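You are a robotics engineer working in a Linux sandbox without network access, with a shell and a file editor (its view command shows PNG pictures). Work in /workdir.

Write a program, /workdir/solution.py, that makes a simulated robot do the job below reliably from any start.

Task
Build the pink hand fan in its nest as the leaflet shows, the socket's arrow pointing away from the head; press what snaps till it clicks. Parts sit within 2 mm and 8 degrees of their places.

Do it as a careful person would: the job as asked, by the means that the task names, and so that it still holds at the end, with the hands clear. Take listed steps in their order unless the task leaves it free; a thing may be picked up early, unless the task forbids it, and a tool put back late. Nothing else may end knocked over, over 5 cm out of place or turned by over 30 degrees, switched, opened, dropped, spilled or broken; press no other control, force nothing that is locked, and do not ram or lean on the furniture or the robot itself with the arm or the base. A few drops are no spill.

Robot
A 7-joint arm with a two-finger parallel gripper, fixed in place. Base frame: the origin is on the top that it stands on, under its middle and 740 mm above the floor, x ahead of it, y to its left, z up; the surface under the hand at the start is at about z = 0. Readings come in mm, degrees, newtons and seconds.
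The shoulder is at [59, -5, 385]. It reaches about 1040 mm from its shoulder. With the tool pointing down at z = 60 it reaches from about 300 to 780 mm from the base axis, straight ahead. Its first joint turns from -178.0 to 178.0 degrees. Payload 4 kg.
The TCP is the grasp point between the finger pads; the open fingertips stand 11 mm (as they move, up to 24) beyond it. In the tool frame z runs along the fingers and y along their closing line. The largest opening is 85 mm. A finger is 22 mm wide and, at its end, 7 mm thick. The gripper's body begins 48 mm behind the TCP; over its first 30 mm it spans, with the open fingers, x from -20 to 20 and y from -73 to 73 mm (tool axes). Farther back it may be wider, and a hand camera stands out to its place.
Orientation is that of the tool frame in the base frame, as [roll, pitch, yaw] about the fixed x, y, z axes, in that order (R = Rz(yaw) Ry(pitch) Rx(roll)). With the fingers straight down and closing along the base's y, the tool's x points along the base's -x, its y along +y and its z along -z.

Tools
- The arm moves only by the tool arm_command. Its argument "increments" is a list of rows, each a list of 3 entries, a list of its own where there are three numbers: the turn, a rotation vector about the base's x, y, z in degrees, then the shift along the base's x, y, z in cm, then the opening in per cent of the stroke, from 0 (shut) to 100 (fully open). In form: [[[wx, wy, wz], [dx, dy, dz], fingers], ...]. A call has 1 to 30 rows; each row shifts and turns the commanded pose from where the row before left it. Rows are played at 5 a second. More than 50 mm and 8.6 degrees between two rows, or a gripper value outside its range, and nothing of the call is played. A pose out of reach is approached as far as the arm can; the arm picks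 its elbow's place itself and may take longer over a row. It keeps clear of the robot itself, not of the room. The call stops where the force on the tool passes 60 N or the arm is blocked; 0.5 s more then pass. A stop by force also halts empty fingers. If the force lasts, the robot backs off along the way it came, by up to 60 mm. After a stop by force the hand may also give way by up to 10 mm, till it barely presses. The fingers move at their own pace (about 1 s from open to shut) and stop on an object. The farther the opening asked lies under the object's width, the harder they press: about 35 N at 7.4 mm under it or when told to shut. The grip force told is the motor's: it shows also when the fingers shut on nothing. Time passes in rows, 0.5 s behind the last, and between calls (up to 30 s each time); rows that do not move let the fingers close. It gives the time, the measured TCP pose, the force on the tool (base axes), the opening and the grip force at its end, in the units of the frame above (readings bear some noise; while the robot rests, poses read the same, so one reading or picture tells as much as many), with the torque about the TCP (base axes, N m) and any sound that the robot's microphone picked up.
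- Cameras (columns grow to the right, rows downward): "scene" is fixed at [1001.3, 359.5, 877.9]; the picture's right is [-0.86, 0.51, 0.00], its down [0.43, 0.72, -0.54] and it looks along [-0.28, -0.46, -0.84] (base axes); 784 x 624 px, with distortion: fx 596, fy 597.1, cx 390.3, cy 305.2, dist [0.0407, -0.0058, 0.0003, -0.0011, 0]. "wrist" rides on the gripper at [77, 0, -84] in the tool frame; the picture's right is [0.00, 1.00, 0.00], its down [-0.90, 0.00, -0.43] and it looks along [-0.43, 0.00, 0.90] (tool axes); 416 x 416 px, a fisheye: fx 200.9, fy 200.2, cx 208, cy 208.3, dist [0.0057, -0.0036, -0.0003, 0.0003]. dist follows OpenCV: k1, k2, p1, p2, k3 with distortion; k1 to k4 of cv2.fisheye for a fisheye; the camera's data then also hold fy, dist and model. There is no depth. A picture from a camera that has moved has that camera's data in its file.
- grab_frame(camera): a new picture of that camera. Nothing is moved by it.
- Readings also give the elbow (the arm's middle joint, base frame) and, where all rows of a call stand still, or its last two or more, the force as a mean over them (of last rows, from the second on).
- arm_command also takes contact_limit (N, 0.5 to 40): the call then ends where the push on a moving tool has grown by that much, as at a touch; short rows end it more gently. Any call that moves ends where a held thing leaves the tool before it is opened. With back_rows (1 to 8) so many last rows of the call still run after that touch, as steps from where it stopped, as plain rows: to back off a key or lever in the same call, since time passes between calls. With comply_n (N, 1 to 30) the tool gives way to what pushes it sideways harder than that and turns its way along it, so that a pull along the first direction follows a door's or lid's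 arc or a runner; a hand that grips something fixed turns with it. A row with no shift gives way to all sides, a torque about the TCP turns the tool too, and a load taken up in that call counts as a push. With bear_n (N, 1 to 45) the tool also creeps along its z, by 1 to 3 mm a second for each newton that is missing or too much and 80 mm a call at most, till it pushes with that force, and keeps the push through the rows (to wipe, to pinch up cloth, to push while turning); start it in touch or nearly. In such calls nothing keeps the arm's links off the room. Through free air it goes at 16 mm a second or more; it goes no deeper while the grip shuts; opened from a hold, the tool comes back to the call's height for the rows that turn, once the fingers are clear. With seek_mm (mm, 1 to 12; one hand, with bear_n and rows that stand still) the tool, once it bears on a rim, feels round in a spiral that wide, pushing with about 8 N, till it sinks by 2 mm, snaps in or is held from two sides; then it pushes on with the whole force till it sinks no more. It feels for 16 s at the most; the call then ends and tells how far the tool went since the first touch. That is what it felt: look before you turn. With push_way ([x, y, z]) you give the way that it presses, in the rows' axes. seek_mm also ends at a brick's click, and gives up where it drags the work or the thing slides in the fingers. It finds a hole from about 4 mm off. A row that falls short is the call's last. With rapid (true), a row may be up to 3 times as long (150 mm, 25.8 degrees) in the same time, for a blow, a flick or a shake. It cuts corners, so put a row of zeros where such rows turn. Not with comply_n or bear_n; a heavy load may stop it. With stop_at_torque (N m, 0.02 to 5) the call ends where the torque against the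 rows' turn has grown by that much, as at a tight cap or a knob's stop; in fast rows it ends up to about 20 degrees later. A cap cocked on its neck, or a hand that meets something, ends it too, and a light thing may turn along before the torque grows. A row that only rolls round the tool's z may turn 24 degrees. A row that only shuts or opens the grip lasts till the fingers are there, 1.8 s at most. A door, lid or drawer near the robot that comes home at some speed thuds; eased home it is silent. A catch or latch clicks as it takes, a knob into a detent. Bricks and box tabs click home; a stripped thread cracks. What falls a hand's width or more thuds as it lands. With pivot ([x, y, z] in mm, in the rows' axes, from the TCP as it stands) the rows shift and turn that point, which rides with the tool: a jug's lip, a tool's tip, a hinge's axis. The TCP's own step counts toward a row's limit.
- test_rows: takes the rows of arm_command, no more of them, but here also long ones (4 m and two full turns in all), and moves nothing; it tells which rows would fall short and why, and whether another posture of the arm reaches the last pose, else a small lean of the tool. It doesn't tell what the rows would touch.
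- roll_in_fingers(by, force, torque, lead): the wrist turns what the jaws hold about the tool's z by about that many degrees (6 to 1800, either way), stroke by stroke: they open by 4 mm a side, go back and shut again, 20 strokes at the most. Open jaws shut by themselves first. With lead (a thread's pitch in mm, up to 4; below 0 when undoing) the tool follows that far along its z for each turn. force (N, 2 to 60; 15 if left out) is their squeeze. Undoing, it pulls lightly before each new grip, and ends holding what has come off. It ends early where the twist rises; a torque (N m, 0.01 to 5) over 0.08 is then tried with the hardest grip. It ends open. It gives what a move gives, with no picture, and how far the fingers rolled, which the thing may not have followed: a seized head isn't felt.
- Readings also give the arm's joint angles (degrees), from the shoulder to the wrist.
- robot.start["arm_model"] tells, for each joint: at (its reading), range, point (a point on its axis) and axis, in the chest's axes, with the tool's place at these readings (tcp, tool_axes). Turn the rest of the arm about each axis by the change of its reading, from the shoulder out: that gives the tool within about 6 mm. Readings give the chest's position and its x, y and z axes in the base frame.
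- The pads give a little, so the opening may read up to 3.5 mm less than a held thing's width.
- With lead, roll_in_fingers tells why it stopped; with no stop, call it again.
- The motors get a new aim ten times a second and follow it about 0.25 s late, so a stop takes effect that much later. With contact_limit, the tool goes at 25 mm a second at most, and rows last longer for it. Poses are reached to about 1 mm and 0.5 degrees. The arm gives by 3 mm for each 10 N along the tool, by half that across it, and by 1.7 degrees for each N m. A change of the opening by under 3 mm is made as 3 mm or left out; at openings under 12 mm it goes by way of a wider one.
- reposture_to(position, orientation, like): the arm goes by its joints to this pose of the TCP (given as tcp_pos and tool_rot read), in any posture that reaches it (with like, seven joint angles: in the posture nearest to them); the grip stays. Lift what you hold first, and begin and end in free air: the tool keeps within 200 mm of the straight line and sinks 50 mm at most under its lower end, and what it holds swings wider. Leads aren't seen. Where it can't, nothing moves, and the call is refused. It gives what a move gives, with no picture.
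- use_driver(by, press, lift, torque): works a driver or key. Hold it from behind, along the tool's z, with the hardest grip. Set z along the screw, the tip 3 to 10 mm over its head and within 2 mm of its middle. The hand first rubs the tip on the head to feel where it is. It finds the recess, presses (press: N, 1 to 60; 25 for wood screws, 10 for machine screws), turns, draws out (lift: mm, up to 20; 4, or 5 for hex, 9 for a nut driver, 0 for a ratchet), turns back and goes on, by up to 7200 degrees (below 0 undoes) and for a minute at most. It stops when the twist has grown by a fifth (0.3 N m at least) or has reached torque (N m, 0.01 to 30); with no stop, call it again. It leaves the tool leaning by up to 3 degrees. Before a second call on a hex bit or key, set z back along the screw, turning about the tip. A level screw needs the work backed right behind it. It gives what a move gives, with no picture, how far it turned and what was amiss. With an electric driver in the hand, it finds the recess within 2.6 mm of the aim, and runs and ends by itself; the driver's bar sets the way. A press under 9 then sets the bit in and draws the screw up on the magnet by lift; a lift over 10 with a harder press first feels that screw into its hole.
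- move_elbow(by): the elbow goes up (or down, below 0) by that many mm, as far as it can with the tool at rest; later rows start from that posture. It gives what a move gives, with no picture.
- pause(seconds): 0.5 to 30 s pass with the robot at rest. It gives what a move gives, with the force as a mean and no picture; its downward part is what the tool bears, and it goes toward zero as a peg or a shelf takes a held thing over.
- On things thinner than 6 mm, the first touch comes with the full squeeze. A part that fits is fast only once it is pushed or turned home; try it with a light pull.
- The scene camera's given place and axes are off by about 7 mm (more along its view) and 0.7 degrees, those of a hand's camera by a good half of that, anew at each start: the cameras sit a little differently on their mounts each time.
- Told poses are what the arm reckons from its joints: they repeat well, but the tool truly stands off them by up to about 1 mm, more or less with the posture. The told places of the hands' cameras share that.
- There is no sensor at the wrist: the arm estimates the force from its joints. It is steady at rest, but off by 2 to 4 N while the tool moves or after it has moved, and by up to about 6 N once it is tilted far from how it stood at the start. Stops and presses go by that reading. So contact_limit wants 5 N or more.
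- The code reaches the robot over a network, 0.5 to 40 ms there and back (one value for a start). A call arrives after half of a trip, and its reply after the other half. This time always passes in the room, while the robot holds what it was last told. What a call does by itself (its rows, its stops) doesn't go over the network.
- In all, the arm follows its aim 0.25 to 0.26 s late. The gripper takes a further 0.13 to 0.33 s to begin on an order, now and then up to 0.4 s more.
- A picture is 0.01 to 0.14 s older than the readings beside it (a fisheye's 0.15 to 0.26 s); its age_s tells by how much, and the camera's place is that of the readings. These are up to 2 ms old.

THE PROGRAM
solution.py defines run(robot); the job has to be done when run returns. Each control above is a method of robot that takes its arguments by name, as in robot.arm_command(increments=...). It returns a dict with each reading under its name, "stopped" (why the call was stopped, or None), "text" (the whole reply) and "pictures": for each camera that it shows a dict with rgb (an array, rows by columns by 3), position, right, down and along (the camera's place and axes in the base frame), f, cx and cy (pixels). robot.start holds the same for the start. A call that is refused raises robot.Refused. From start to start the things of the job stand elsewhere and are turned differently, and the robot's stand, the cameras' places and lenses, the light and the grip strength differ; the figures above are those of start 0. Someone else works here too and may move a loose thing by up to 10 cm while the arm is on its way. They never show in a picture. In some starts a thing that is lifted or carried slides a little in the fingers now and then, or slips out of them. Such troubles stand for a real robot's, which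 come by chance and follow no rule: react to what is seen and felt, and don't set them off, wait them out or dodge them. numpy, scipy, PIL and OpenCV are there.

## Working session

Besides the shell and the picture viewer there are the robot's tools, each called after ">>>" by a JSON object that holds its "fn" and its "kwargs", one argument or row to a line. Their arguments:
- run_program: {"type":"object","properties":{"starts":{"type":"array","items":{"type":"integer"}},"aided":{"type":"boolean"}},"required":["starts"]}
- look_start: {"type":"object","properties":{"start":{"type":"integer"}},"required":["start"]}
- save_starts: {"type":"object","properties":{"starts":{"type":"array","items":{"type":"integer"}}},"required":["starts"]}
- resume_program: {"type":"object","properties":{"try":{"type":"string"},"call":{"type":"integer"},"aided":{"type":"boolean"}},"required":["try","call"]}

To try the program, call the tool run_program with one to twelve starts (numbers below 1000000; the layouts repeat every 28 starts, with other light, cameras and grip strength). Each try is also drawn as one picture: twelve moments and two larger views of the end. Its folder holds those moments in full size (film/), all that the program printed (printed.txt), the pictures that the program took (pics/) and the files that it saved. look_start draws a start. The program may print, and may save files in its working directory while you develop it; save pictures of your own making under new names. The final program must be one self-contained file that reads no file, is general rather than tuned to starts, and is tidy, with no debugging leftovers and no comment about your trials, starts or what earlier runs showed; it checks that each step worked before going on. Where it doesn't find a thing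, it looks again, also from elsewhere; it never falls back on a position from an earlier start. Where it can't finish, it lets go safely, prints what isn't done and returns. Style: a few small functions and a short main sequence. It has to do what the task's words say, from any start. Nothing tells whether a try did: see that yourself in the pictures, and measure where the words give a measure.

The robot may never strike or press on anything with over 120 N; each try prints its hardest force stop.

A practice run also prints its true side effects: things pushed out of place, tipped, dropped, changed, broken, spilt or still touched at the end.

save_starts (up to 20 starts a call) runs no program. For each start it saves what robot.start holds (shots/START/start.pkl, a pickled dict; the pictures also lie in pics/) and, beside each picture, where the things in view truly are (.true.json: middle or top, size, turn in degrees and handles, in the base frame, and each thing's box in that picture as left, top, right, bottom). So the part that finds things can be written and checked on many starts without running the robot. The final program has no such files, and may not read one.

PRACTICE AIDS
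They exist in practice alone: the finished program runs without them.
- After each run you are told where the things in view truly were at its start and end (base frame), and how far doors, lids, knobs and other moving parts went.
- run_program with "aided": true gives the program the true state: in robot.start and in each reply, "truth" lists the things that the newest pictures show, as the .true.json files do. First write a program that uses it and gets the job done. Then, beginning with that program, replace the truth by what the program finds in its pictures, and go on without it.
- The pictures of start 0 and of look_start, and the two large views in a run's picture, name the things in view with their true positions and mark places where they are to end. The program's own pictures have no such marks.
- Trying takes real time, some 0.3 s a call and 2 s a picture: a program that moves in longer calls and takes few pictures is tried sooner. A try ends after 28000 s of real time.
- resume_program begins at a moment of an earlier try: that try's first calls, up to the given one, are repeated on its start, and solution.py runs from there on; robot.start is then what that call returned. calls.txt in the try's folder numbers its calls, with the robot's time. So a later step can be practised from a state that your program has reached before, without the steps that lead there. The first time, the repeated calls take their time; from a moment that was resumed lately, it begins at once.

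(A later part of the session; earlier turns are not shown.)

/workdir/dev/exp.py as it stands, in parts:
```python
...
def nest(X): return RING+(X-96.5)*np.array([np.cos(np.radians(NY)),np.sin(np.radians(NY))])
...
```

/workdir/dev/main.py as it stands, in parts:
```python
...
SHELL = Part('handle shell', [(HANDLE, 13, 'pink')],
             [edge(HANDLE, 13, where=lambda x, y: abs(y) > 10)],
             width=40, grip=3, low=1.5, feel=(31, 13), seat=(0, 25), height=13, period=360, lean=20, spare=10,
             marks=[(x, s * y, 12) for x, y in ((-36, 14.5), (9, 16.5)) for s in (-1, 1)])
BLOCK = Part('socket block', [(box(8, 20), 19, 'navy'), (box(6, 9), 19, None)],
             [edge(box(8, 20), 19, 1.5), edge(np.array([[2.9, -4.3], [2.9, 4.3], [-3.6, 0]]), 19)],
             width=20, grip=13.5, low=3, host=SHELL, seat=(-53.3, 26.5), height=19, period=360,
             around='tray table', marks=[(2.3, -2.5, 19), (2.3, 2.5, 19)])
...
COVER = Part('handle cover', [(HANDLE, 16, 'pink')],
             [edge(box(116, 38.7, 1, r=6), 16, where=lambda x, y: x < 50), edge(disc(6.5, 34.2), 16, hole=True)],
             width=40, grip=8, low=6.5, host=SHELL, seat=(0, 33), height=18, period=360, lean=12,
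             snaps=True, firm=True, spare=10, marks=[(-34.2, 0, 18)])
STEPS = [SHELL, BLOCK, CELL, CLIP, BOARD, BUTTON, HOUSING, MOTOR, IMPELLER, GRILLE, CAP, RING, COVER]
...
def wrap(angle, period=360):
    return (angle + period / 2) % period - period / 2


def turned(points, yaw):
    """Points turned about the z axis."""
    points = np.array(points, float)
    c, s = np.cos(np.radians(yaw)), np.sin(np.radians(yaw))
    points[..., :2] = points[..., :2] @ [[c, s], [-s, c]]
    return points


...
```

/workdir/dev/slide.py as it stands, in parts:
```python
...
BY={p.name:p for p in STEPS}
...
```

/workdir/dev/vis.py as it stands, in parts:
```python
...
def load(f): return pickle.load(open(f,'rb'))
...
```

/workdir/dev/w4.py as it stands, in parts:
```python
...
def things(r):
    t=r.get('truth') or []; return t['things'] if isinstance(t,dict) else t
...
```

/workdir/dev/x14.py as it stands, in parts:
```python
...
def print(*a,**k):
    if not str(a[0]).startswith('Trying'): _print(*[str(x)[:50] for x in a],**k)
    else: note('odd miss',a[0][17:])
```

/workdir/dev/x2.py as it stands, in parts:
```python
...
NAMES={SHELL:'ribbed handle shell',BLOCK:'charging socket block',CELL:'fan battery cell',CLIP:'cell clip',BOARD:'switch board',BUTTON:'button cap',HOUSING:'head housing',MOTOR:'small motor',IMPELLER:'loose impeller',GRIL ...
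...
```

>>> {"fn": "run_program", "kwargs": {
  "starts": [150,130,131,133,135,137],
  "aided": true
}}

```text
start 150: the program ran to its end; ended at 793 s after 423 calls; force stops 0; side effects: none; picture: runs/060_start150/film.png
truly, at the start (base frame, mm): ribbed handle shell middle [633.0, -228.0, 11.0], turned 89.0 degrees; charging socket block middle [631.0, -338.0, 14.0], turned 89.0 degrees; fan battery cell middle [465.0, -28.0, 9.0], turned 83.0 degrees; switch board middle [566.0, -182.0, 10.0], turned 89.0 degrees; head housing middle [684.0, 220.0, 31.0], turned 76.0 degrees; small motor middle [721.0, 308.0, 19.0], turned 76.0 degrees; front grille middle [555.0, 239.0, 8.0], turned 76.0 degrees; cell clip middle [564.0, -252.0, 11.0], turned 89.0 degrees; button cap middle [563.0, -322.0, 10.0], turned 89.0 degrees; loose impeller middle [655.0, 311.0, 12.0], turned 76.0 degrees; display cap middle [618.0, 226.0, 8.0], turned 76.0 degrees; front ring middle [573.0, 327.0, 9.0], turned 76.0 degrees; handle cover middle [499.0, -250.0, 13.0], turned 89.0 degrees; hand fan leaflet middle [304.0, 24.0, 133.0], turned 84.0 degrees; head parts tray middle [629.0, 267.0, 7.0], turned 76.0 degrees; handle parts tray middle [567.0, -252.0, 7.0], turned 89.0 degrees
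truly, at the end (base frame, mm): ribbed handle shell middle [616.0, -13.0, 32.0], turned 90.0 degrees; head housing middle [615.0, 74.0, 35.0], turned 90.0 degrees; front grille middle [616.0, 82.0, 62.0], turned -90.0 degrees; button cap middle [616.0, 21.0, 47.0], turned 77.0 degrees; loose impeller middle [615.0, 83.0, 49.0], turned 88.0 degrees; display cap middle [616.0, 82.0, 65.0], turned 76.0 degrees; front ring middle [615.0, 83.0, 63.0], turned 76.0 degrees; handle cover middle [616.0, -13.0, 42.0], turned 90.0 degrees; handle parts tray middle [567.0, -252.0, 7.0], turned 89.0 degrees; hand fan leaflet middle [304.0, 24.0, 133.0], turned 84.0 degrees; head parts tray middle [629.0, 267.0, 7.0], turned 76.0 degrees
The fan is built.

start 130: the program ran to its end; ended at 580 s after 311 calls; force stops 0; side effects: none; picture: runs/060_start130/film.png
truly, at the start (base frame, mm): ribbed handle shell middle [699.0, -370.0, 11.0], turned 92.0 degrees; charging socket block middle [703.0, -480.0, 14.0], turned 92.0 degrees; fan battery cell middle [567.0, -101.0, 9.0], turned 102.0 degrees; switch board middle [630.0, -328.0, 10.0], turned 92.0 degrees; head housing middle [703.0, 95.0, 31.0], turned 60.0 degrees; small motor middle [763.0, 169.0, 19.0], turned 60.0 degrees; front grille middle [584.0, 148.0, 8.0], turned 60.0 degrees; cell clip middle [632.0, -398.0, 11.0], turned 92.0 degrees; button cap middle [634.0, -467.0, 10.0], turned 92.0 degrees; loose impeller middle [700.0, 191.0, 12.0], turned 60.0 degrees; display cap middle [642.0, 118.0, 8.0], turned 60.0 degrees; front ring middle [626.0, 228.0, 9.0], turned 60.0 degrees; handle cover middle [567.0, -399.0, 13.0], turned 92.0 degrees; hand fan leaflet middle [363.0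, -93.0, 133.0], turned 95.0 degrees; handle parts tray middle [635.0, -397.0, 7.0], turned 92.0 degrees
truly, at the end (base frame, mm): ribbed handle shell middle [665.0, -163.0, 32.0], turned 90.0 degrees; head housing middle [665.0, -77.0, 35.0], turned 89.0 degrees; front grille middle [666.0, -67.0, 62.0], turned 88.0 degrees; button cap middle [665.0, -129.0, 47.0], turned 90.0 degrees; loose impeller middle [665.0, -67.0, 49.0], turned 88.0 degrees; display cap middle [666.0, -67.0, 65.0], turned -123.0 degrees; front ring middle [665.0, -67.0, 63.0], turned 60.0 degrees; handle cover middle [665.0, -163.0, 42.0], turned 90.0 degrees; handle parts tray middle [635.0, -397.0, 7.0], turned 92.0 degrees; hand fan leaflet middle [363.0, -93.0, 133.0], turned 95.0 degrees; head parts tray middle [663.0, 155.0, 7.0], turned 60.0 degrees
The fan is built.

start 131: the program ran to its end; ended at 645 s after 341 calls; force stops 0; side effects: none; picture: runs/060_start131/film.png
truly, at the start (base frame, mm): ribbed handle shell middle [701.0, -218.0, 11.0], turned 89.0 degrees; charging socket block middle [699.0, -328.0, 14.0], turned 89.0 degrees; fan battery cell middle [547.0, 69.0, 9.0], turned 100.0 degrees; switch board middle [635.0, -172.0, 10.0], turned 89.0 degrees; head housing middle [721.0, 275.0, 31.0], turned 118.0 degrees; small motor middle [689.0, 366.0, 19.0], turned 118.0 degrees; front grille middle [612.0, 203.0, 8.0], turned 118.0 degrees; cell clip middle [633.0, -242.0, 11.0], turned 89.0 degrees; button cap middle [631.0, -312.0, 10.0], turned 89.0 degrees; loose impeller middle [638.0, 324.0, 12.0], turned 118.0 degrees; display cap middle [668.0, 235.0, 8.0], turned 118.0 degrees; front ring middle [567.0, 281.0,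 9.0], turned 118.0 degrees; handle cover middle [568.0, -240.0, 13.0], turned 89.0 degrees; boxed wrist strap middle [334.0, 346.0, 14.0], turned 90.0 degrees; head parts tray middle [648.0, 273.0, 7.0], turned 118.0 degrees; boxed wrist strap middle [336.0, 397.0, 14.0], turned 89.0 degrees
truly, at the end (base frame, mm): ribbed handle shell middle [665.0, -13.0, 32.0], turned 90.0 degrees; head housing middle [665.0, 74.0, 35.0], turned 89.0 degrees; front grille middle [666.0, 83.0, 62.0], turned -76.0 degrees; button cap middle [665.0, 21.0, 47.0], turned 89.0 degrees; loose impeller middle [665.0, 83.0, 49.0], turned 89.0 degrees; display cap middle [666.0, 83.0, 66.0], turned 120.0 degrees; front ring middle [665.0, 83.0, 63.0], turned 118.0 degrees; handle cover middle [665.0, -13.0, 42.0], turned 90.0 degrees; handle parts tray middle [636.0, -242.0, 7.0], turned 89.0 degrees; hand fan leaflet middle [367.0, -92.0, 133.0], turned 95.0 degrees; head parts tray middle [649.0, 274.0, 7.0], turned 118.0 degrees
The fan is built.

start 133: the program ran to its end; ended at 1180 s after 555 calls; force stops 0; side effects: none; picture: runs/060_start133/film.png
truly, at the start (base frame, mm): ribbed handle shell middle [683.0, -271.0, 11.0], turned 91.0 degrees; charging socket block middle [685.0, -381.0, 14.0], turned 91.0 degrees; fan battery cell middle [560.0, -12.0, 9.0], turned 72.0 degrees; switch board middle [614.0, -228.0, 10.0], turned 91.0 degrees; head housing middle [676.0, 192.0, 31.0], turned 99.0 degrees; small motor middle [676.0, 288.0, 19.0], turned 99.0 degrees; front grille middle [550.0, 160.0, 8.0], turned 99.0 degrees; cell clip middle [616.0, -298.0, 11.0], turned 91.0 degrees; button cap middle [617.0, -368.0, 10.0], turned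 91.0 degrees; loose impeller middle [614.0, 265.0, 12.0], turned 99.0 degrees; display cap middle [613.0, 172.0, 8.0], turned 99.0 degrees; front ring middle [533.0, 249.0, 9.0], turned 99.0 degrees; handle cover middle [551.0, -299.0, 13.0], turned 91.0 degrees; hand fan leaflet middle [368.0, -164.0, 133.0], turned 85.0 degrees; handle parts tray middle [619.0, -297.0, 7.0], turned 91.0 degrees
truly, at the end (base frame, mm): ribbed handle shell middle [665.0, -63.0, 32.0], turned 90.0 degrees; charging socket block middle [665.0, -117.0, 40.0], turned 89.0 degrees; fan battery cell middle [665.0, -77.0, 36.0], turned -90.0 degrees; switch board middle [665.0, -29.0, 40.0], turned 90.0 degrees; head housing middle [665.0, 24.0, 35.0], turned 89.0 degrees; front grille middle [665.0, 33.0, 62.0], turned -152.0 degrees; cell clip middle [665.0, -77.0, 40.0], turned 90.0 degrees; button cap middle [665.0, -29.0, 47.0], turned 80.0 degrees; loose impeller middle [664.0, 33.0, 49.0], turned 90.0 degrees; display cap middle [665.0, 33.0, 65.0], turned 100.0 degrees; front ring middle [665.0, 33.0, 63.0], turned -64.0 degrees; handle cover middle [506.0, -136.0, 16.0], turned 89.0 degrees; hand fan leaflet middle [303.0, -150.0, 133.0], turned 96.0 degrees; boxed wrist strap middle [334.0, 296.0, 14.0], turned 90.0 degrees; head parts tray middle [607.0, 215.0, 7.0], turned 99.0 degrees; boxed wrist strap middle [263.0, 296.0, 14.0], turned 90.0 degrees
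Not done, as the handle cover was not found. Still

start 135: the program ran to its end; ended at 718 s after 393 calls; force stops 0; side effects: none; picture: runs/060_start135/film.png
truly, at the start (base frame, mm): ribbed handle shell middle [685.0, -216.0, 11.0], turned 87.0 degrees; charging socket block middle [679.0, -326.0, 14.0], turned 87.0 degrees; fan battery cell middle [522.0, 30.0, 9.0], turned 93.0 degrees; switch board middle [619.0, -168.0, 10.0], turned 87.0 degrees; head housing middle [761.0, 255.0, 31.0], turned 83.0 degrees; small motor middle [788.0, 347.0, 19.0], turned 83.0 degrees; front grille middle [630.0, 260.0, 8.0], turned 83.0 degrees; cell clip middle [616.0, -238.0, 11.0], turned 87.0 degrees; button cap middle [612.0, -308.0, 10.0], turned 87.0 degrees; loose impeller middle [722.0, 343.0, 12.0], turned 83.0 degrees; display cap middle [695.0, 253.0, 8.0], turned 83.0 degrees; front ring middle [639.0, 349.0, 9.0], turned 83.0 degrees; handle cover middle [551.0, -234.0, 13.0], turned 87.0 degrees; handle parts tray middle [619.0, -238.0, 7.0], turned 87.0 degrees; hand fan leaflet middle [373.0, 83.0, 133.0], turned 87.0 degrees
truly, at the end (base frame, mm): ribbed handle shell middle [665.0, -13.0, 32.0], turned 90.0 degrees; head housing middle [665.0, 73.0, 35.0], turned 90.0 degrees; front grille middle [666.0, 83.0, 62.0], turned 81.0 degrees; button cap middle [666.0, 22.0, 47.0], turned 90.0 degrees; loose impeller middle [665.0, 83.0, 49.0], turned 82.0 degrees; display cap middle [666.0, 83.0, 65.0], turned 83.0 degrees; front ring middle [665.0, 83.0, 63.0], turned -91.0 degrees; handle cover middle [665.0, -13.0, 42.0], turned 90.0 degrees; handle parts tray middle [619.0, -238.0, 7.0], turned 87.0 degrees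; hand fan leaflet middle [373.0, 83.0, 133.0], turned 87.0 degrees; head parts tray middle [701.0, 296.0, 7.0], turned 83.0 degrees
The fan is built.

start 137: the program ran to its end; ended at 451 s after 235 calls; force stops 0; side effects: none; picture: runs/060_start137/film.png
truly, at the start (base frame, mm): ribbed handle shell middle [676.0, -368.0, 11.0], turned 87.0 degrees; charging socket block middle [671.0, -478.0, 14.0], turned 87.0 degrees; fan battery cell middle [512.0, -193.0, 12.0], turned 90.0 degrees; switch board middle [611.0, -320.0, 10.0], turned 87.0 degrees; head housing middle [628.0, 110.0, 31.0], turned 85.0 degrees; small motor middle [651.0, 203.0, 19.0], turned 85.0 degrees; front grille middle [497.0, 109.0, 8.0], turned 85.0 degrees; cell clip middle [607.0, -390.0, 11.0], turned 87.0 degrees; button cap middle [604.0, -459.0, 10.0], turned 87.0 degrees; loose impeller middle [585.0, 196.0, 12.0], turned 85.0 degrees; display cap middle [562.0, 105.0, 8.0], turned 85.0 degrees; front ring middle [502.0, 199.0, 9.0], turned 85.0 degrees; handle cover middle [542.0, -386.0, 13.0], turned 87.0 degrees; head parts tray middle [566.0, 148.0, 7.0], turned 85.0 degrees; boxed wrist strap middle [284.0, 196.0, 14.0], turned 90.0 degrees; boxed wrist strap middle [286.0, 247.0, 14.0], turned 89.0 degrees
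truly, at the end (base frame, mm): ribbed handle shell middle [507.0, -98.0, 7.0], turned 91.0 degrees; charging socket block middle [508.0, -152.0, 12.0], turned 91.0 degrees; fan battery cell middle [507.0, -112.0, 11.0], turned 91.0 degrees; switch board middle [506.0, -64.0, 15.0], turned 92.0 degrees; head housing middle [628.0, 110.0, 31.0], turned 85.0 degrees; small motor middle [651.0, 203.0, 19.0], turned 85.0 degrees; front grille middle [497.0, 109.0, 8.0], turned 85.0 degrees; cell clip middle [507.0, -112.0, 15.0], turned 91.0 degrees; button cap middle [506.0, -108.0, 28.0], turned 91.0 degrees; loose impeller middle [585.0, 196.0, 12.0], turned 85.0 degrees; display cap middle [562.0, 105.0, 8.0], turned 85.0 degrees; front ring middle [502.0, 199.0, 9.0], turned 85.0 degrees; handle cover middle [542.0, -386.0, 13.0], turned 87.0 degrees; hand fan leaflet middle [308.0, -206.0, 133.0], turned 83.0 degrees; handle parts tray middle [610.0, -390.0, 7.0], turned 87.0 degrees; head parts tray middle [566.0, 148.0, 7.0], turned 85.0 degrees
Not done, as the button cap was not found. Still t
```

```bash
cd /workdir; grep -v -E 'odd strays [a-z ]*$' runs/060_start133/log.txt | cut -c1-150 | sed -n '1,75p'; echo ....; grep -n 'handle cover' runs/060_start133/log.txt | head -20 | cut -c1-150; echo; sed -n '/odd dropped button/,$p' runs/060_start137/log.txt | cut -c1-150 | head -30
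```

```text
   0 nest [592.6 211.0 604.0 -306.0] 0.74 [655.3 -65.48 0.00 90.00]
  13 calibrated [665.0 -63.47 0.00 89.90] [-0.23 0.29 0.05 -1.44 -5.61 0.13] 0.99
  19 candidate handle shell 0.96 [683.6 -271.7 4.00 90.78]
  19 candidate socket block 0.85 [685.2 -381.9 4.00 89.59]
  19 candidate battery cell 0.85 [560.4 -10.80 0.00 71.85]
  19 candidate cell clip 0.85 [615.9 -297.7 4.00 -88.16]
  19 candidate cell clip 0.44 [567.4 -107.4 0.00 87.04]
  19 candidate switch board 0.71 [614.8 -227.7 4.00 -89.27]
  19 candidate button cap 0.85 [617.2 -367.5 4.00 0.00]
  19 candidate head housing 0.83 [674.6 201.5 4.00 98.46]
  19 candidate motor 0.97 [676.5 287.9 4.00 0.00]
  19 candidate motor 0.55 [614.2 -230.4 0.00 0.00]
  19 candidate motor 0.43 [616.1 -361.6 4.00 0.00]
  19 candidate motor 0.42 [669.8 -322.5 4.00 0.00]
  19 candidate impeller 0.54 [614.2 265.0 4.00 0.00]
  19 candidate front grille 0.75 [549.5 160.1 4.00 0.00]
  19 candidate display cap 0.79 [613.4 171.7 4.00 0.00]
  19 candidate front ring 0.89 [532.8 248.4 4.00 0.00]
  19 candidate handle cover 0.78 [550.8 -298.6 4.00 90.88]
  25 fit handle shell 0.96 [683.0 -271.1 4.00 90.86]
  28 grasp handle shell [0.10 1.05 0.17] 40.00 [1.00 -0.80 1.80]
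  29 ends handle shell 1.00 0.00
  31 carried handle shell None 40.00
  32 touch handle shell [0.33 -0.20 0.10]
  37 pressed handle shell -0.08
  40 check handle shell [-0.14 -0.47 0.00 -0.01] 1.00
  46 fit socket block 0.83 [685.0 -381.3 4.00 92.52]
  48 free place [46.15 -85.92 0.00] 38.00 28.25
  51 grasp socket block [0.20 0.42 -0.76] 20.00 [0.90 0.10 2.70]
  53 carried socket block None 20.00
  58 fit socket block 0.74 [751.3 -17.03 0.00 89.96]
  61 grasp socket block [-0.18 -0.17 -0.01] 20.00 [0.50 0.20 2.00]
  63 carried socket block None 20.00
  64 touch socket block [-0.52 -0.04 0.40]
  69 pressed socket block 0.58
  76 fit battery cell 0.94 [560.1 -11.81 0.00 71.86]
  79 grasp battery cell [-0.31 0.11 -0.25] 17.60 [0.50 -0.30 2.70]
  80 ends battery cell 1.00 0.00
  83 odd dropped battery cell 53.17
  83 odd miss x.
  87 odd nest battery cell 5 [23.15 64.40]
  87 odd lies [25.78 64.02 0.00 -3.04] [79.10 33.70] 9.50
  87 odd truth battery cell [28.00 67.00 9.00 22.00]
  89 free place [79.77 130.1 0.00] 55.54 40.28
  92 grasp battery cell [-1.13 -0.82 -0.62] 18.10 [0.30 -0.30 0.80]
  94 carried battery cell None 18.10
  99 fit battery cell 0.81 [536.1 18.30 0.00 269.3]
 102 grasp battery cell [0.17 -0.20 0.45] 17.60 [0.30 -0.10 2.00]
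 103 ends battery cell 1.00 0.00
 105 carried battery cell None 17.60
 106 touch battery cell [0.22 -0.56 0.20]
 111 pressed battery cell 0.58
 118 fit cell clip 0.80 [615.5 -297.4 4.00 91.06]
 121 grasp cell clip [0.21 0.35 0.25] 0.00 [0.60 -0.70 2.30]
 121 odd grasp cell clip [0.21 0.35 0.25] 0.00
 122 odd miss the cell clip could not be gripped.
 126 odd nest cell clip 11
 126 odd truth cell clip [-267.0 -19.00 11.00 0.00]
 128 fit cell clip 0.00 [640.5 -327.4 0.00 20.00]
 130 fit cell clip 0.00 [605.9 -332.7 0.00 80.00]
 136 candidate cell clip 0.57 [684.4 -331.8 4.00 88.88]
 138 fit cell clip 0.82 [684.3 -331.5 4.00 89.34]
 141 grasp cell clip [0.33 -0.02 0.45] 23.90 [0.60 -0.40 3.90]
 143 carried cell clip None 23.90
 144 touch cell clip [0.23 0.04 1.60]
 145 HEARD : snap
 145 push cell clip [0.23 0.14 0.00] True
 153 fit switch board 0.64 [614.6 -227.7 4.00 92.11]
 156 grasp switch board [-0.03 0.48 -0.12] 12.00 [0.10 -0.90 2.70]
 158 carried switch board None 12.00
 159 touch switch board [0.23 -0.26 0.80]
 164 pressed switch board 0.23
 171 fit button cap 0.85 [616.9 -367.4 4.00 92.11]
 174 grasp button cap [0.41 -0.01 -0.12] 11.60 [0.50 0.50 1.90]
 177 odd dropped button cap 50.22
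....
19:  19 candidate handle cover 0.78 [550.8 -298.6 4.00 90.88]
169: 433 fit handle cover 0.82 [550.7 -299.0 4.00 90.82]
170: 436 grasp handle cover [-0.02 -0.17 0.04] 40.00 [0.20 -0.70 3.30]
171: 437 ends handle cover 1.00 0.00
172: 439 carried handle cover None 40.00
173: 440 touch handle cover [0.20 -0.96 6.60]
174: 441 odd sought handle cover [1.29 0.44 4.80]
175: 441 odd put back handle cover
176: 443 carried handle cover None 40.00
177: 446 odd miss the handle cover stuck above its seat.
178: 450 odd nest handle cover 44
179: 450 odd truth handle cover [-234.0 117.0 13.00 0.00]
180: 452 fit handle cover 0.79 [548.2 -297.8 4.00 91.11]
181: 455 grasp handle cover [0.25 -0.13 0.44] 40.00 [1.10 -0.70 2.50]
182: 456 ends handle cover 1.00 0.00
183: 458 carried handle cover None 40.00
184: 459 touch handle cover [0.36 -1.06 4.20]
185: 460 odd sought handle cover [0.16 0.54 3.00]
186: 461 push handle cover [0.36 0.24 2.80] False
187: 466 pressed handle cover 2.48

 155 odd dropped button cap 15.45
 155 odd miss x.
 159 odd nest button cap 47 [-9.19 -0.59]
 159 odd lies [-9.22 0.72 41.00 -3.13] [17.51 18.21] 39.50
 159 odd truth button cap [-9.00 -0.00 53.00 0.00]
 161 free place [55.46 108.3 0.00] 60.00 46.94
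 164 grasp button cap [1.37 -0.55 -0.34] 24.40 [1.20 -1.70 0.30]
 166 carried button cap None 24.40
 171 fit button cap 0.23 [493.2 -86.19 0.00 269.7]
 171 odd strays button cap
 177 candidate button cap 0.56 [658.7 206.6 4.00 0.00]
 179 fit button cap 0.32 [651.2 211.0 4.00 269.7]
 179 odd strays button cap
 185 candidate button cap 0.71 [656.9 206.0 4.00 0.00]
 185 candidate button cap 0.37 [517.3 -39.80 0.00 0.00]
 185 candidate button cap 0.32 [555.5 -337.7 4.00 0.00]
 187 fit button cap 0.42 [651.1 211.3 4.00 269.7]
 187 odd strays button cap
 189 fit button cap 0.35 [518.9 -43.77 0.00 269.7]
 189 odd strays button cap [518.9 -43.77 0.00 269.7 12.00 12.00]
 191 odd narrow button cap [0.62 0.57 5.98]
 193 odd grasp button cap [0.12 -0.03 6.68] 16.70
 194 odd miss the button cap could not be gripped.
 198 odd nest button cap 35
 198 odd truth button cap [56.00 109.0 28.00 0.00]
 200 fit button cap 0.25 [492.3 -43.57 0.00 269.7]
 200 odd strays button cap
 206 candidate button cap 0.61 [659.0 206.1 4.00 0.00]
 206 candidate button cap 0.53 [515.8 -151.6 0.00 0.00]
 208 fit button cap 0.37 [650.4 210.6 4.00 269.7]
```

```bash
cd /workdir; python3 - <<'EOF'
exec(open('dev/ds.py').read())
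L=load('runs/060_start133/log.pkl'); nest=[l[2][1] for l in L if l[0]=='note' and l[2][0]=='calibrated'][0]; last=None
for l in L:
    if l[0]!='note':
        t=things(l[3]).get(NAMES[BLOCK])
        if t:
            c=(np.round(turned(np.array(t['centre'])-nest[:3],-nest[3])).tolist(),t['tilt'],t['yaw'])
            if c!=last: print(l[1],l[0],c,np.round(turned(np.array(l[3].get('tcp_pos',[0,0,0]))-nest[:3],-nest[3])))
            last=c
EOF
sed -n '/odd dropped button/,/fit head housing/p' runs/060_start133/log.txt | cut -c1-150 | head -40
```

```text
1 arm_command ([-317.0, -21.0, 14.0], 0, 91.0) [-183.  181.  371.]
51 arm_command ([-317.0, -21.0, 14.0], 0, 92.0) [-316.  -21.   40.]
52 arm_command ([-318.0, -21.0, 55.0], 0, 92.0) [-316.  -21.   82.]
53 arm_command ([47.0, -86.0, 54.0], 0, 89.0) [ 49. -86.  81.]
54 arm_command ([47.0, -86.0, 10.0], 0, 89.0) [ 49. -86.  37.]
61 arm_command ([47.0, -86.0, 10.0], 1, 89.0) [ 46. -86.  37.]
62 arm_command ([47.0, -87.0, 55.0], 1, 89.0) [ 46. -86.  83.]
63 arm_command ([-54.0, -1.0, 54.0], 0, 89.0) [-54.  -0.  82.]
64 arm_command ([-54.0, -1.0, 36.0], 0, 89.0) [-54.  -0.  64.]
65 arm_command ([-54.0, -1.0, 37.0], 0, 89.0) [-54.  -0.  64.]
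68 arm_command ([-54.0, -1.0, 36.0], 0, 89.0) [-53.  -0.  70.]
70 arm_command ([-54.0, -1.0, 37.0], 0, 89.0) [-54.   0.  89.]
107 arm_command ([-53.0, -0.0, 37.0], 0, 90.0) [-13.  -1.  63.]
110 arm_command ([-53.0, -0.0, 36.0], 0, 90.0) [-13.  -1.  69.]
112 arm_command ([-53.0, -0.0, 37.0], 0, 90.0) [-14.  -1.  88.]
144 arm_command ([-54.0, -1.0, 36.0], 0, 91.0) [-14.  -0.  67.]
146 arm_command ([-54.0, -1.0, 37.0], 0, 91.0) [-14.  -0.  64.]
265 arm_command ([-54.0, -1.0, 36.0], 0, 91.0) [35. -0. 69.]
267 arm_command ([-54.0, -1.0, 37.0], 0, 91.0) [34.  0. 67.]
280 arm_command ([-53.0, -1.0, 37.0], 0, 91.0) [97.  0. 76.]
281 arm_command ([-53.0, -0.0, 37.0], 1, 91.0) [98.  2. 69.]
282 arm_command ([-53.0, -1.0, 37.0], 0, 91.0) [98.  2. 69.]
358 arm_command ([-53.0, -0.0, 37.0], 0, 91.0) [98. -2. 89.]
359 arm_command ([-54.0, -0.0, 37.0], 0, 91.0) [96. -0. 86.]
440 arm_command ([-53.0, -0.0, 37.0], 0, 90.0) [-0. -1. 70.]
441 arm_command ([-52.0, -0.0, 37.0], 5, 89.0) [ 1.  0. 68.]
442 arm_command ([-53.0, 1.0, 40.0], 33, 90.0) [ 3.  6. 97.]
459 arm_command ([-54.0, -1.0, 40.0], 53, 90.0) [ 0. -1. 68.]
460 arm_command ([-54.0, -1.0, 40.0], 61, 88.0) [-0.  0. 66.]
461 arm_command ([-54.0, -1.0, 40.0], 55, 88.0) [ 0.  0. 66.]
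465 arm_command ([-54.0, -2.0, 40.0], 55, 89.0) [ 0. -1. 78.]
466 arm_command ([-54.0, -3.0, 40.0], 58, 89.0) [ 1. -1. 77.]
472 arm_command ([-54.0, -1.0, 40.0], 55, 89.0) [-1.  0. 63.]
473 arm_command ([-54.0, -0.0, 40.0], 49, 89.0) [ -1.   0. 103.]
 177 odd dropped button cap 50.22
 177 odd miss x.
 181 odd nest button cap 8
 181 odd truth button cap [-23.00 95.00 9.00 90.00]
 183 fit button cap 0.00 [685.3 -60.74 0.00 0.00]
 183 odd strays button cap
 191 fit button cap 0.00 [572.5 -84.85 0.00 0.00]
 191 odd strays button cap [571.8 -79.44 0.00 77.11 16.13 14.32]
 193 free place [53.82 104.1 0.00] 58.00 45.44
 196 grasp button cap [-0.91 0.94 2.10] 11.20 [-1.50 -0.70 5.30]
 198 carried button cap None 11.20
 203 fit button cap 0.60 [561.5 -18.04 0.00 269.9]
 203 odd strays button cap [562.0 -17.98 0.00 269.9 13.01 12.01] [561.5 -18.04 0.00 269.9 12.00 12.00]
 207 grasp button cap [0.08 0.28 -0.48] 11.60 [0.10 1.00 1.30]
 209 carried button cap None 11.60
 215 fit button cap 0.60 [560.3 -6.20 0.00 269.9]
 215 odd strays button cap [561.0 -6.98 0.00 269.9 13.01 12.01] [560.3 -6.20 0.00 269.9 12.00 12.00]
 219 grasp button cap [0.08 -0.42 -0.28] 11.20 [-0.40 -0.10 0.50]
 221 carried button cap None 11.20
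 227 fit button cap 0.58 [559.2 -6.45 0.00 269.9]
 227 odd strays button cap [559.0 -7.47 0.00 269.9 12.01 12.01] [559.2 -6.45 0.00 269.9 12.00 12.00]
 231 grasp button cap [-0.02 0.08 -0.48] 11.20 [0.30 -0.10 2.30]
 233 carried button cap None 11.20
 239 fit button cap 0.72 [558.5 -4.28 0.00 359.9]
 239 odd strays button cap [559.0 -4.47 0.00 359.9 16.01 12.01] [558.5 -4.28 0.00 359.9 12.00 12.00]
 242 grasp button cap [-0.60 0.17 -0.62] 12.00 [0.80 -0.30 1.70]
 244 carried button cap None 12.00
 251 grasp button cap [0.78 0.48 -0.08] 12.00 [-0.90 0.20 2.00]
 253 carried button cap None 12.00
 259 fit button cap 0.51 [562.1 -6.30 0.00 269.9]
 262 grasp button cap [0.15 0.30 0.08] 12.50 [1.40 0.00 2.30]
 264 carried button cap None 12.50
 265 touch button cap [0.81 0.04 0.00]
 266 HEARD : snap
 266 push button cap [0.61 0.84 -1.70] True
 274 fit head housing 0.89 [674.6 201.3 4.00 99.07]
```

```bash
cd /workdir; python3 - <<'EOF'
exec(open('dev/ds.py').read())
for run in sorted(glob.glob('runs/05*')+glob.glob('runs/06*')):
    if not os.path.exists(run+'/log.pkl'): continue
    L=load(run+'/log.pkl'); R={l[1]:l[3] for l in L if l[0]!='note'}
    try: nest=[l[2][1] for l in L if l[0]=='note' and l[2][0]=='calibrated'][0]
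    except IndexError: continue
    out=[]
    for l in L:
        if l[0]=='note' and len(l[2])>1 and l[2][1]=='handle cover' and l[2][0] in('touch','odd sought','push','pressed'):
            s=f"{l[2][0][-6:]} {np.round(l[2][2],1)}"
            if l[2][0]=='touch':
                T=things(R[l[1]-1]); c,sh=T.get(NAMES[COVER]),T.get(NAMES[SHELL])
                if c and sh: s+=f" true {np.round(turned(np.array(c['centre'])-sh['centre'],-nest[3]))[:2]} {wrap(c['yaw']-sh['yaw'])} t{c['tilt']} lean {R[l[1]]['tool_rot'][1]:.0f}"
            out.append(s)
    if out: print(run[5:8],run[14:],round(nest[3]),np.round(nest[:2]),' | '.join(out[:3]))
EOF
```

```text
Traceback (most recent call last):
  File "<stdin>", line 9, in <module>
ValueError: The truth value of an array with more than one element is ambiguous. Use a.any() or a.all()
```

```bash
cd /workdir; cat > dev/t16.py <<'EOF'
exec(open('dev/ds.py').read())
for run in sorted(sum((glob.glob(f'runs/{p}*') for p in sys.argv[2:]),[])):
    if not os.path.exists(run+'/log.pkl'): continue
    L=load(run+'/log.pkl'); R={l[1]:l[3] for l in L if l[0]!='note'}
    try: nest=[l[2][1] for l in L if l[0]=='note' and l[2][0]=='calibrated'][0]
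    except IndexError: continue
    out=[]; part=BY[sys.argv[1]]
    for l in L:
        if l[0]=='note' and l[2][0] in('touch','odd sought','push','pressed') and l[2][1]==part.name:
            s=f"{l[2][0][-6:]} {np.round(l[2][2],1)}"
            if l[2][0]=='touch':
                T=things(R[l[1]-1]); c,sh=T.get(NAMES[part]),T.get(NAMES[SHELL])
                if c and sh: s+=f" true {np.round(turned(np.array(c['centre'])-sh['centre'],-nest[3]))[:2]} {wrap(c['yaw']-sh['yaw'])} t{c['tilt']}"
                s+=f" L{R[l[1]]['tool_rot'][1]:.0f}"
            out.append(s)
    if out: print(run[5:8],run[14:],round(nest[3]),' | '.join(out[:3]))
EOF
python3 dev/t16.py 'handle cover' 05 06
```

```text
050 70 90 touch [ 0.2 -0.2  1.9] true [-1. -0.] 0.0 t0 L-0 | push [0.2 0.7 0.5]
050 71 90 touch [ 1.1 -0.2  1.9] true [-1. -1.] 0.0 t0 L-0 | push [ 1.  -0.1  0.5]
050 72 90 touch [-0.3 -1.3  6.6] true [-1. -1.] 0.0 t0 L-0 | sought [0.7 1.  0.1]
050 73 90 touch [ 0.4 -0.5  1.6] true [-1.  1.] 0.0 t0 L0 | push [ 0.6 -0.   0.4]
050 74 90 touch [-0.3 -0.5  1.6] true [-0.  1.] -1.0 t0 L-0 | push [ 0.2 -0.3  0.2]
050 75 90 touch [-0.9 -0.8  5.9] true [-1. -1.] 0.0 t0 L-1 | sought [1.8 0.8 0.1]
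050 76 90 touch [-0.1  0.7  3.5] true [-1.  1.] -1.0 t0 L-0 | sought [2.1 0.2 1.4] | push [ 2.   0.  -2.1]
050 77 90 touch [ 0.5 -0.4  8.4] true [1. 0.] 0.0 t0 L0 | sought [-0.1 -0.3  0.3]
050 78 90 touch [-0.2 -0.1  7.3] true [-1.  0.] 0.0 t0 L-0 | sought [-0.1  1.6  3.8] | touch [ 0.  -0.7  7.1] true [-1. -1.] 0.0 t0 L-0
050 79 90 touch [-0.  -0.6  6.3] true [ 0. -1.] 0.0 t0 L-0 | sought [1.6 0.5 0.8] | push [ 1.4  0.6 -0.5]
051 117 90 touch [-0.6 -0.6  6.8] true [-1.  0.] 0.0 t0 L-0 | sought [0.7 0.4 0. ]
051 81 91 touch [ 0.6 -0.5  8.1] true [-0. -1.] 0.0 t0 L0 | sought [0.7 0.2 1.6] | push [1.1 0.2 0.3]
051 82 90 touch [-0.2 -0.3  1.8] true [-1.  1.] 0.0 t0 L-0 | push [ 0.2 -0.5  0.7]
051 83 90 touch [-0.9 -0.7  5.4] true [-1.  0.] 0.0 t0 L-0 | sought [1.1 0.6 0.9] | push [ 2.   0.6 -0.4]
051 84 90 touch [ 0.4 -0.2  1.7] true [0. 1.] 0.0 t0 L-0 | push [0.4 0.2 0.6]
051 85 90 touch [ 0.1 -0.7  1.9] true [0. 0.] 0.0 t0 L0 | push [ 0.5 -0.1  0.6]
051 86 90 touch [-0.2 -0.7  4.9] true [ 0. -1.] 0.0 t0 L-0 | sought [ 0.7  1.  -0.1]
051 87 90 touch [-0.4 -1.   6.3] true [-1. -1.] 0.0 t0 L-1 | sought [ 0.  -2.2  4.2] | touch [-0.5 -0.6  6.4] true [-1. -0.] 0.0 t0 L-1
051 88 180 touch [-0.   0.   1.9] true [-1. -0.] 0.0 t0 L4 | push [ 0.4 -0.4  0.3]
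053 124 90 touch [ 0.6 -0.2  3.1] L0 | push [ 0.2 -0.5  0.5]
053 125 90 touch [-0.3 -1.1  7.5] L0 | sought [-0.   0.8  0.6]
053 126 90 touch [0.6 0.5 1.8] L0 | push [0.4 0.4 0.4]
053 127 90 touch [0.3 0.5 1.9] L0 | push [0.4 0.7 0.7]
053 128 90 touch [-0.5 -0.2  1.3] L0 | push [-0.3  0.   0.3]
053 129 90 touch [-0.2  0.4  1.5] L-0 | push [-0.1  0.4  0.2]
053 130 90 touch [-0.5  0.   1.5] L-0 | push [-0.4 -0.1  0.4]
053 131 90 touch [ 0.2 -0.9  1.5] L0 | push [ 0.4 -0.4  0.3]
053 132 90 touch [-0.1 -0.8  8.4] L0 | sought [0.2 1.5 1.5] | push [0.4 1.3 0.1]
053 134 90 touch [ 0.1 -1.1  6.7] L-0 | sought [ 1.1 -0.8  0.5]
053 80 90 touch [ 0.5 -0.7  2. ] L0 | push [ 0.4 -0.7  0.6]
054 133 90 touch [-0.1 -1.1  8.1] L0 | sought [-0.5  0.8  1.3] | push [-0.2  0.5  0.3]
054 135 90 touch [ 0.1 -0.6  7.8] L0 | sought [0.3 0.6 2.3] | push [0.5 0.1 2.3]
054 136 90 touch [-0.1 -0.   1.9] L0 | push [-0.  -0.3  0.5]
054 137 90 touch [-0.3 -0.6  1.9] L-0 | push [-0.4 -0.6 -0.4]
054 138 90 touch [-0.1  0.1  4.6] L0 | sought [0.6 0.9 3.3]
054 139 90 touch [-0.1 -0.5  1.9] L-0 | push [ 0.3 -0.4  0.6]
054 140 90 touch [-1.  -0.7  8.2] L-0 | sought [-0.9  0.8  0.1]
054 141 90 touch [-0.2 -0.2  1.8] L-0 | push [0.2 0.1 0.4]
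054 143 90 touch [ 0.5 -0.9  1.5] L-0 | push [ 0.3 -0.6  0.1]
054 144 180 touch [-0.5 -0.1  7.1] L4 | sought [ 1.1 -0.7  1.5] | push [ 1.5 -0.4  0. ]
054 145 90 touch [-0.2 -0.3  1.7] L-0 | push [-0.2  0.2  0.3]
057 146 90 touch [-0.3  0.4  1.8] true [-0. -1.] 0.0 t0 L0 | push [-0.1  0.5  0.7]
057 149 135 touch [ 0.5 -0.6  1.2] true [0. 0.] 0.0 t0 L0 | push [ 0.3 -0.1  0. ]
057 152 90 touch [-0.1 -1.   1.8] true [0. 0.] 0.0 t0 L0 | push [0.2 0.2 0.4]
057 155 90 touch [0.  0.  1.6] true [0. 0.] 0.0 t0 L0 | push [0.  0.3 0.5]
057 157 90 touch [-0.5 -1.   6.7] true [-0.  1.] 0.0 t0 L-0 | sought [0.7 1.1 0.9]
058 144 180 touch [-0.5 -0.2  6.4] true [0. 0.] 0.0 t0 L4 | sought [0.8 0.5 0.4]
058 150 90 touch [ 0.2 -0.5  7. ] true [0. 0.] 0.0 t0 L0 | sought [1.3 2.1 1.9] | push [1.  1.2 0.2]
058 153 90 touch [0.1 0.2 1.7] true [-1.  0.] 0.0 t0 L-0 | push [ 0.4 -0.2  0.4]
058 154 90 touch [-0.6 -0.7  1.8] true [0. 0.] 0.0 t0 L0 | push [ 0.  -0.3  0.4]
058 157 90 touch [-0.3 -0.1 11.6] true [0. 0.] 0.0 t1 L0 | sought [-0.6  1.2  7.1] | touch [-0.4 -0.9  9.7] true [0. 0.] 0.0 t1 L-0
059 147 90 touch [-0.1 -0.1  5. ] true [0. 1.] 0.0 t0 L-0 | sought [1.3 0.8 0. ]
059 151 90 touch [-0.7 -0.4  6.5] true [2. 1.] 0.0 t0 L-0 | sought [-1.7 -1.8  1.6] | push [-1.2 -0.5 -2.5]
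060 130 90 touch [-0.3 -0.3  8.5] true [-0.  1.] 0.0 t0 L-0 | sought [0.5 0.7 0.6]
060 131 90 touch [-0.6 -0.6  1.3] true [0. 0.] 0.0 t0 L0 | push [ 0.  -0.4  0. ]
060 133 90 touch [ 0.2 -1.   6.6] true [1. 0.] 0.0 t0 L-0 | sought [1.3 0.4 4.8] | touch [ 0.4 -1.1  4.2] true [-0.  1.] 0.0 t0 L0
060 135 90 touch [ 0.2 -0.1  1.6] true [0. 0.] 0.0 t0 L0 | push [ 0.2 -0.   0.3]
060 150 90 touch [0.7 0.2 1.4] true [-1.  0.] 0.0 t0 L0 | push [1.  0.4 0.6]
```

```bash
cd /workdir; cat > dev/t17.py <<'EOF'
exec(open('dev/ds.py').read())
for run in sys.argv[1:]:
    L=load(f'runs/{run}/log.pkl'); nest=[l[2][1] for l in L if l[0]=='note' and l[2][0]=='calibrated'][0]
    n=[l[1] for l in L if l[0]=='note' and l[2][0]=='touch' and l[2][1]=='handle cover'][0]
    print(run)
    for l in L:
        if l[0]!='note' and n-1<=l[1]<=n+2:
            T=things(l[3]); f=lambda p:(np.round(turned(np.array(T[NAMES[p]]['centre'])-nest[:3],-nest[3]),0).tolist(),T[NAMES[p]]['tilt'],round(wrap(T[NAMES[p]]['yaw']-nest[3]))) if NAMES[p] in T else None
            print('  ',l[1],np.round(turned(np.array(l[3]['tcp_pos'])-nest[:3],-nest[3]),1),'F',np.round(turned(l[3]['ft_force'],-nest[3])),'M',np.round(turned(l[3]['moment'],-nest[3]),2),f(COVER),f(BLOCK),f(SHELL))
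            if 'seek_mm' in l[2]: print('      ',[x for x in l[3]['text'].split('\n') if 'stopped' in x or 'touch' in x])
EOF
python3 dev/t17.py 060_start133 058_start157 050_start78 051_start87 058_start150 059_start151 060_start130
```

```text
060_start133
   439 [  0.5   0.3 105. ] F [-0. -1.  1.] M [-0.01 -0.11 -0.21] ([1.0, 0.0, 84.0], 0, 0) ([-54.0, -0.0, 37.0], 0, 1) ([0.0, 0.0, 32.0], 0, 0)
   440 [-0.1 -1.2 69.7] F [ 1. -1.  2.] M [ 0.13 -0.11 -0.06] ([0.0, -1.0, 49.0], 1, 0) ([-53.0, -0.0, 37.0], 0, 0) ([0.0, 0.0, 32.0], 0, 0)
   441 [ 1.   0.2 67.9] F [-2. -5. 10.] M [-0.15 -0.28  0.22] ([1.0, -1.0, 47.0], 4, -2) ([-52.0, -0.0, 37.0], 5, -1) ([1.0, 1.0, 32.0], 0, 0)
       ['the tool went since the first touch: [-2.2, 1.3, -1.3]']
   442 [ 3.3  6.  97.4] F [-0. -2.  2.] M [ 0.2   0.01 -0.15] ([4.0, 6.0, 77.0], 3, -2) ([-53.0, 1.0, 40.0], 33, 0) ([0.0, -1.0, 32.0], 0, 0)
058_start157
   456 [ -0.2  -1.3 105.8] F [-1. -0. -1.] M [ 0.09  0.03 -0.04] ([0.0, -1.0, 79.0], 1, 0) ([-54.0, -1.0, 37.0], 0, 0) ([0.0, -1.0, 32.0], 0, 0)
   457 [-0.5 -0.8 75.2] F [ 0. -0.  0.] M [ 0.08  0.13 -0.01] ([0.0, -0.0, 48.0], 0, 0) ([-53.0, -0.0, 37.0], 0, 0) ([0.0, -0.0, 32.0], 0, 0)
   458 [-0.8  0.5 70.7] F [ 3. -0.  2.] M [ 0.38  0.45 -0.03] ([0.0, 1.0, 44.0], 1, 0) ([-53.0, -0.0, 37.0], 1, 0) ([0.0, -0.0, 32.0], 1, 0)
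       ['the tool went since the first touch: [-2.2, -0.2, 0.3]', 'stopped in row 3: it sank and bears again, or is held from two sides; the commanded pose is now the measured one']
   459 [ -0.3   1.2 104.8] F [-1. -0. -0.] M [ 0.13 -0.11 -0.01] ([0.0, 2.0, 78.0], 1, 0) ([-53.0, -0.0, 37.0], 0, 0) ([0.0, -0.0, 32.0], 0, 0)
050_start78
   194 [ -1.    0.1 105.6] F [1. 2. 0.] M [-0.41  0.07  0.03] ([-1.0, 1.0, 84.0], 0, 0) ([-54.0, 1.0, 37.0], 0, 1) ([-0.0, 1.0, 32.0], 0, 0)
   195 [-1.3 -0.1 70.3] F [2. 2. 0.] M [-0.39  0.32  0.  ] ([-1.0, -0.0, 49.0], 1, 0) ([-54.0, 1.0, 37.0], 0, 1) ([-0.0, 1.0, 32.0], 0, 0)
   196 [-1.2  1.6 66.8] F [ 7. -1.  8.] M [-0.28  0.15 -0.13] ([-1.0, 2.0, 46.0], 4, 1) ([-54.0, 1.0, 36.0], 0, 1) ([-0.0, 1.0, 32.0], 0, 0)
       ['the tool went since the first touch: [-1.8, 0.2, -2.3]']
   197 [ -4.6   4.5 100.1] F [ 2.  1. -3.] M [-0.22  0.27  0.07] ([-5.0, 5.0, 79.0], 3, 1) ([-54.0, 2.0, 37.0], 0, 0) ([-0.0, 1.0, 32.0], 0, 0)
051_start87
   216 [ -0.3  -0.8 104.2] F [-1. -1. -1.] M [ 0.33 -0.21 -0.07] ([-1.0, -2.0, 84.0], 0, 0) ([-54.0, -1.0, 37.0], 0, -1) ([0.0, -1.0, 32.0], 0, 0)
   217 [-0.9 -1.7 68.3] F [-0. -2. -0.] M [ 0.37 -0.01 -0.09] ([-1.0, -3.0, 48.0], 2, 0) ([-54.0, -1.0, 37.0], 0, 0) ([0.0, -2.0, 32.0], 0, 0)
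   218 [-0.5 -2.9 66.2] F [ 5. -2.  5.] M [ 0.25  0.17 -0.06] ([0.0, -4.0, 46.0], 4, -3) ([-54.0, -1.0, 36.0], 3, -2) ([0.0, -2.0, 32.0], 0, 0)
       ['the tool went since the first touch: [0.1, 0.2, -2.0]']
   219 [-6.3 -0.  99.2] F [ 0. -0. -0.] M [-0.05 -0.05 -0.03] ([-6.0, -1.0, 79.0], 4, -4) ([-54.0, -1.0, 37.0], 0, -1) ([0.0, -1.0, 32.0], 0, 0)
058_start150
   387 [ -0.1   0.4 105.1] F [-1. -1.  1.] M [ 0.15 -0.06  0.09] ([0.0, 1.0, 84.0], 0, 0) ([-54.0, 1.0, 37.0], 0, 0) ([0.0, 1.0, 32.0], 0, 0)
   388 [ 0.2 -1.  70.1] F [-1. -0.  0.] M [-0.07 -0.03 -0.05] ([0.0, -0.0, 49.0], 0, 0) ([-54.0, 1.0, 37.0], 0, 0) ([0.0, 1.0, 32.0], 0, 0)
   389 [ 1.3  1.6 65. ] F [-1. -0.  3.] M [ 0.13 -0.09 -0.04] ([1.0, 2.0, 44.0], 1, 0) ([-53.0, 1.0, 37.0], 1, 0) ([1.0, 1.0, 32.0], 1, 0)
       ['the tool went since the first touch: [-2.3, 0.9, 0.3]', 'stopped in row 3: it sank and bears again, or is held from two sides; the commanded pose is now the measured one']
   390 [ 1.   0.7 63.3] F [-2. -0.  3.] M [-0.   -0.13 -0.09] ([1.0, 1.0, 42.0], 0, 0) ([-53.0, 1.0, 37.0], 0, 0) ([1.0, 1.0, 32.0], 0, 0)
059_start151
   457 [  1.    1.  105.7] F [-1.  0. -0.] M [ 0.   -0.2  -0.01] ([2.0, 1.0, 85.0], 0, 0) ([-54.0, 0.0, 37.0], 0, 1) ([0.0, 0.0, 32.0], 0, 0)
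   458 [ 0.4 -0.6 69.5] F [-0. -0. -2.] M [-0.04 -0.16  0.12] ([1.0, -1.0, 48.0], 1, 0) ([-53.0, 0.0, 37.0], 0, 0) ([1.0, 0.0, 32.0], 0, 0)
   459 [-0.6 -2.  64.6] F [-2. 10. 10.] M [ 0.26  0.03 -0.36] ([0.0, -1.0, 44.0], 2, 0) ([-53.0, -1.0, 37.0], 2, 0) ([0.0, -1.0, 32.0], 2, 0)
       ['the tool went since the first touch: [0.7, -1.2, -0.4]']
   460 [-0.1 -0.7 60.5] F [ 0.  1. -0.] M [-0.04 -0.06  0.11] ([0.0, 0.0, 45.0], 0, 0) ([-53.0, -1.0, 39.0], 0, 1) ([0.0, 0.0, 34.0], 0, 0)
060_start130
   306 [ -0.5   0.4 105.6] F [1. 0. 0.] M [-0.1   0.15  0.01] ([0.0, 0.0, 84.0], 0, 0) ([-54.0, -2.0, 37.0], 0, 0) ([0.0, -1.0, 32.0], 0, 0)
   307 [-1.1 -0.5 71.7] F [2. 0. 1.] M [ 0.05  0.2  -0.11] ([-1.0, -1.0, 50.0], 0, 0) ([-54.0, -2.0, 37.0], 5, 0) ([0.0, -2.0, 32.0], 0, 0)
   308 [-0.3  0.5 63.8] F [3. 0. 0.] M [ 0.23  0.37 -0.03] ([0.0, 0.0, 43.0], 1, 0) ([-54.0, -1.0, 37.0], 1, 0) ([0.0, -1.0, 32.0], 1, 0)
       ['the tool went since the first touch: [-1.8, 0.4, -0.8]', 'stopped in row 3: it sank and bears again, or is held from two sides; the commanded pose is now the measured one']
   309 [-0.4  0.8 63.6] F [ 2.  0. -1.] M [ 0.07  0.22 -0.06] ([0.0, -1.0, 42.0], 0, 0) ([-54.0, -1.0, 37.0], 0, 0) ([0.0, -1.0, 32.0], 0, 0)
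```

```bash
cd /workdir; cat > dev/t18.py <<'EOF'
exec(open('dev/ds.py').read())
import collections
D=collections.defaultdict(list)
for run in sorted(glob.glob('runs/05*')+glob.glob('runs/06*')):
    if not os.path.exists(run+'/log.pkl'): continue
    L=load(run+'/log.pkl'); R={l[1]:l[3] for l in L if l[0]!='note'}
    try: nest=[l[2][1] for l in L if l[0]=='note' and l[2][0]=='calibrated'][0]
    except IndexError: continue
    if abs(nest[3]-90)>5: continue
    N=[l for l in L if l[0]=='note' and l[2][0] in('touch','odd sought','push','pressed')]
    seen=set()
    for i,l in enumerate(N):
        if l[2][0]=='touch' and l[2][1] not in seen:
            seen.add(l[2][1]); nx=N[i+1][2] if i+1<len(N) else ['']
            tcp=np.array(R[l[1]]['tcp_pos']); above=turned(np.array(R[l[1]-1]['tcp_pos'])-tcp,-nest[3])+l[2][2]
            s=nx[0]=='odd sought'
            D[l[2][1]].append([s,*above[:2],*l[2][2],*(nx[2] if nx[0] in('odd sought','push') else [np.nan]*3)])
for p in STEPS:
    A=np.array(D[p.name],float)
    for s in (0,1):
        B=A[A[:,0]==s]
        if len(B): print(f'{p.name:14s}',s,len(B),'above',np.round(np.median(B[:,1:3],0),1),'touch',np.round(np.median(B[:,3:6],0),1),np.round(B[:,3:6].std(0),1),'then',np.round(np.nanmedian(B[:,6:],0),1))
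EOF
python3 dev/t18.py 2>/dev/null
```

```text
handle shell   0 65 above [0.1 0. ] touch [ 0.3 -0.2  0. ] [0.2 0.3 0.2] then [nan nan nan]
handle shell   1 5 above [-0.2 -0.1] touch [ 0.2 -0.1  2.5] [0.3 0.2 2. ] then [ 0.5  0.4 -0.2]
socket block   0 62 above [-0.   0.2] touch [-0.  -0.2  0.3] [0.3 0.4 0.2] then [nan nan nan]
socket block   1 1 above [0.4 0.3] touch [ 0.3 -0.4  1.9] [0. 0. 0.] then [1.1 1.4 1.6]
battery cell   0 60 above [-0.1  0.3] touch [-0.   0.  -0.2] [0.3 0.3 0.3] then [nan nan nan]
battery cell   1 2 above [-0.8 -0.4] touch [-0.7 -1.   6.5] [0.5 1.  3.8] then [ 0.4 -0.4 -1.2]
cell clip      0 60 above [-0.1  0.1] touch [ 0.1 -0.2  1.7] [0.2 0.4 0.3] then [ 0.2  0.1 -0.4]
cell clip      1 2 above [ 0.3 -0.4] touch [-0.  -1.1  4.8] [0.2 0.6 0.2] then [1.  0.9 0.5]
switch board   0 61 above [0.1 0. ] touch [ 0.2 -0.2  0.5] [0.3 0.3 0.4] then [nan nan nan]
switch board   1 1 above [0.2 0.4] touch [ 0.4 -0.5  4. ] [0. 0. 0.] then [-0.2 -1.3  0. ]
button cap     0 60 above [0.1 0.1] touch [ 0.1 -0.5  1.1] [0.3 0.5 0.8] then [ 0.4 -0.4 -0.8]
head housing   0 47 above [0.  0.1] touch [-0.1 -0.3  0. ] [0.3 0.3 0.2] then [nan nan nan]
head housing   1 18 above [-0.   0.1] touch [-0.1 -0.7  7. ] [0.4 0.7 1.2] then [0.5 0.7 0.9]
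motor          0 58 above [0.  0.1] touch [ 0.   0.  -0.1] [0.4 0.3 0.3] then [nan nan nan]
motor          1 1 above [-1.   0.3] touch [-0.1 -0.5  5. ] [0. 0. 0.] then [ 1.6  2.1 -5.1]
impeller       0 57 above [0.2 0.3] touch [ 0.  -0.3  1.4] [0.3 0.3 0.2] then [ 0.1 -0.1  0.2]
impeller       1 1 above [1.  0.3] touch [ 0.9 -0.6 15.7] [0. 0. 0.] then [ 0.8 -1.3  1.1]
front grille   0 53 above [0.  0.2] touch [ 0.1 -0.2  0.1] [0.4 0.4 0.2] then [nan nan nan]
front grille   1 8 above [0. 0.] touch [ 0.2 -0.1  2.8] [0.3 0.7 0.5] then [1.7 0.3 1.2]
display cap    0 58 above [-0.1  0.1] touch [-0.  -0.3  1.1] [0.3 0.4 0.3] then [nan nan nan]
front ring     0 50 above [-0.1  0.2] touch [ 0.1 -0.2  0.7] [0.3 0.4 0.8] then [nan nan nan]
front ring     1 5 above [-0.3 -0.1] touch [ 0.  -0.4  3.7] [0.4 0.5 0.2] then [ 3.2 -0.1  1.4]
handle cover   0 29 above [-0.1  0.1] touch [ 0.  -0.2  1.8] [0.4 0.4 0.3] then [ 0.2 -0.1  0.4]
handle cover   1 25 above [0.1 0.1] touch [-0.2 -0.6  6.7] [0.4 0.4 1.6] then [0.7 0.8 0.9]
```

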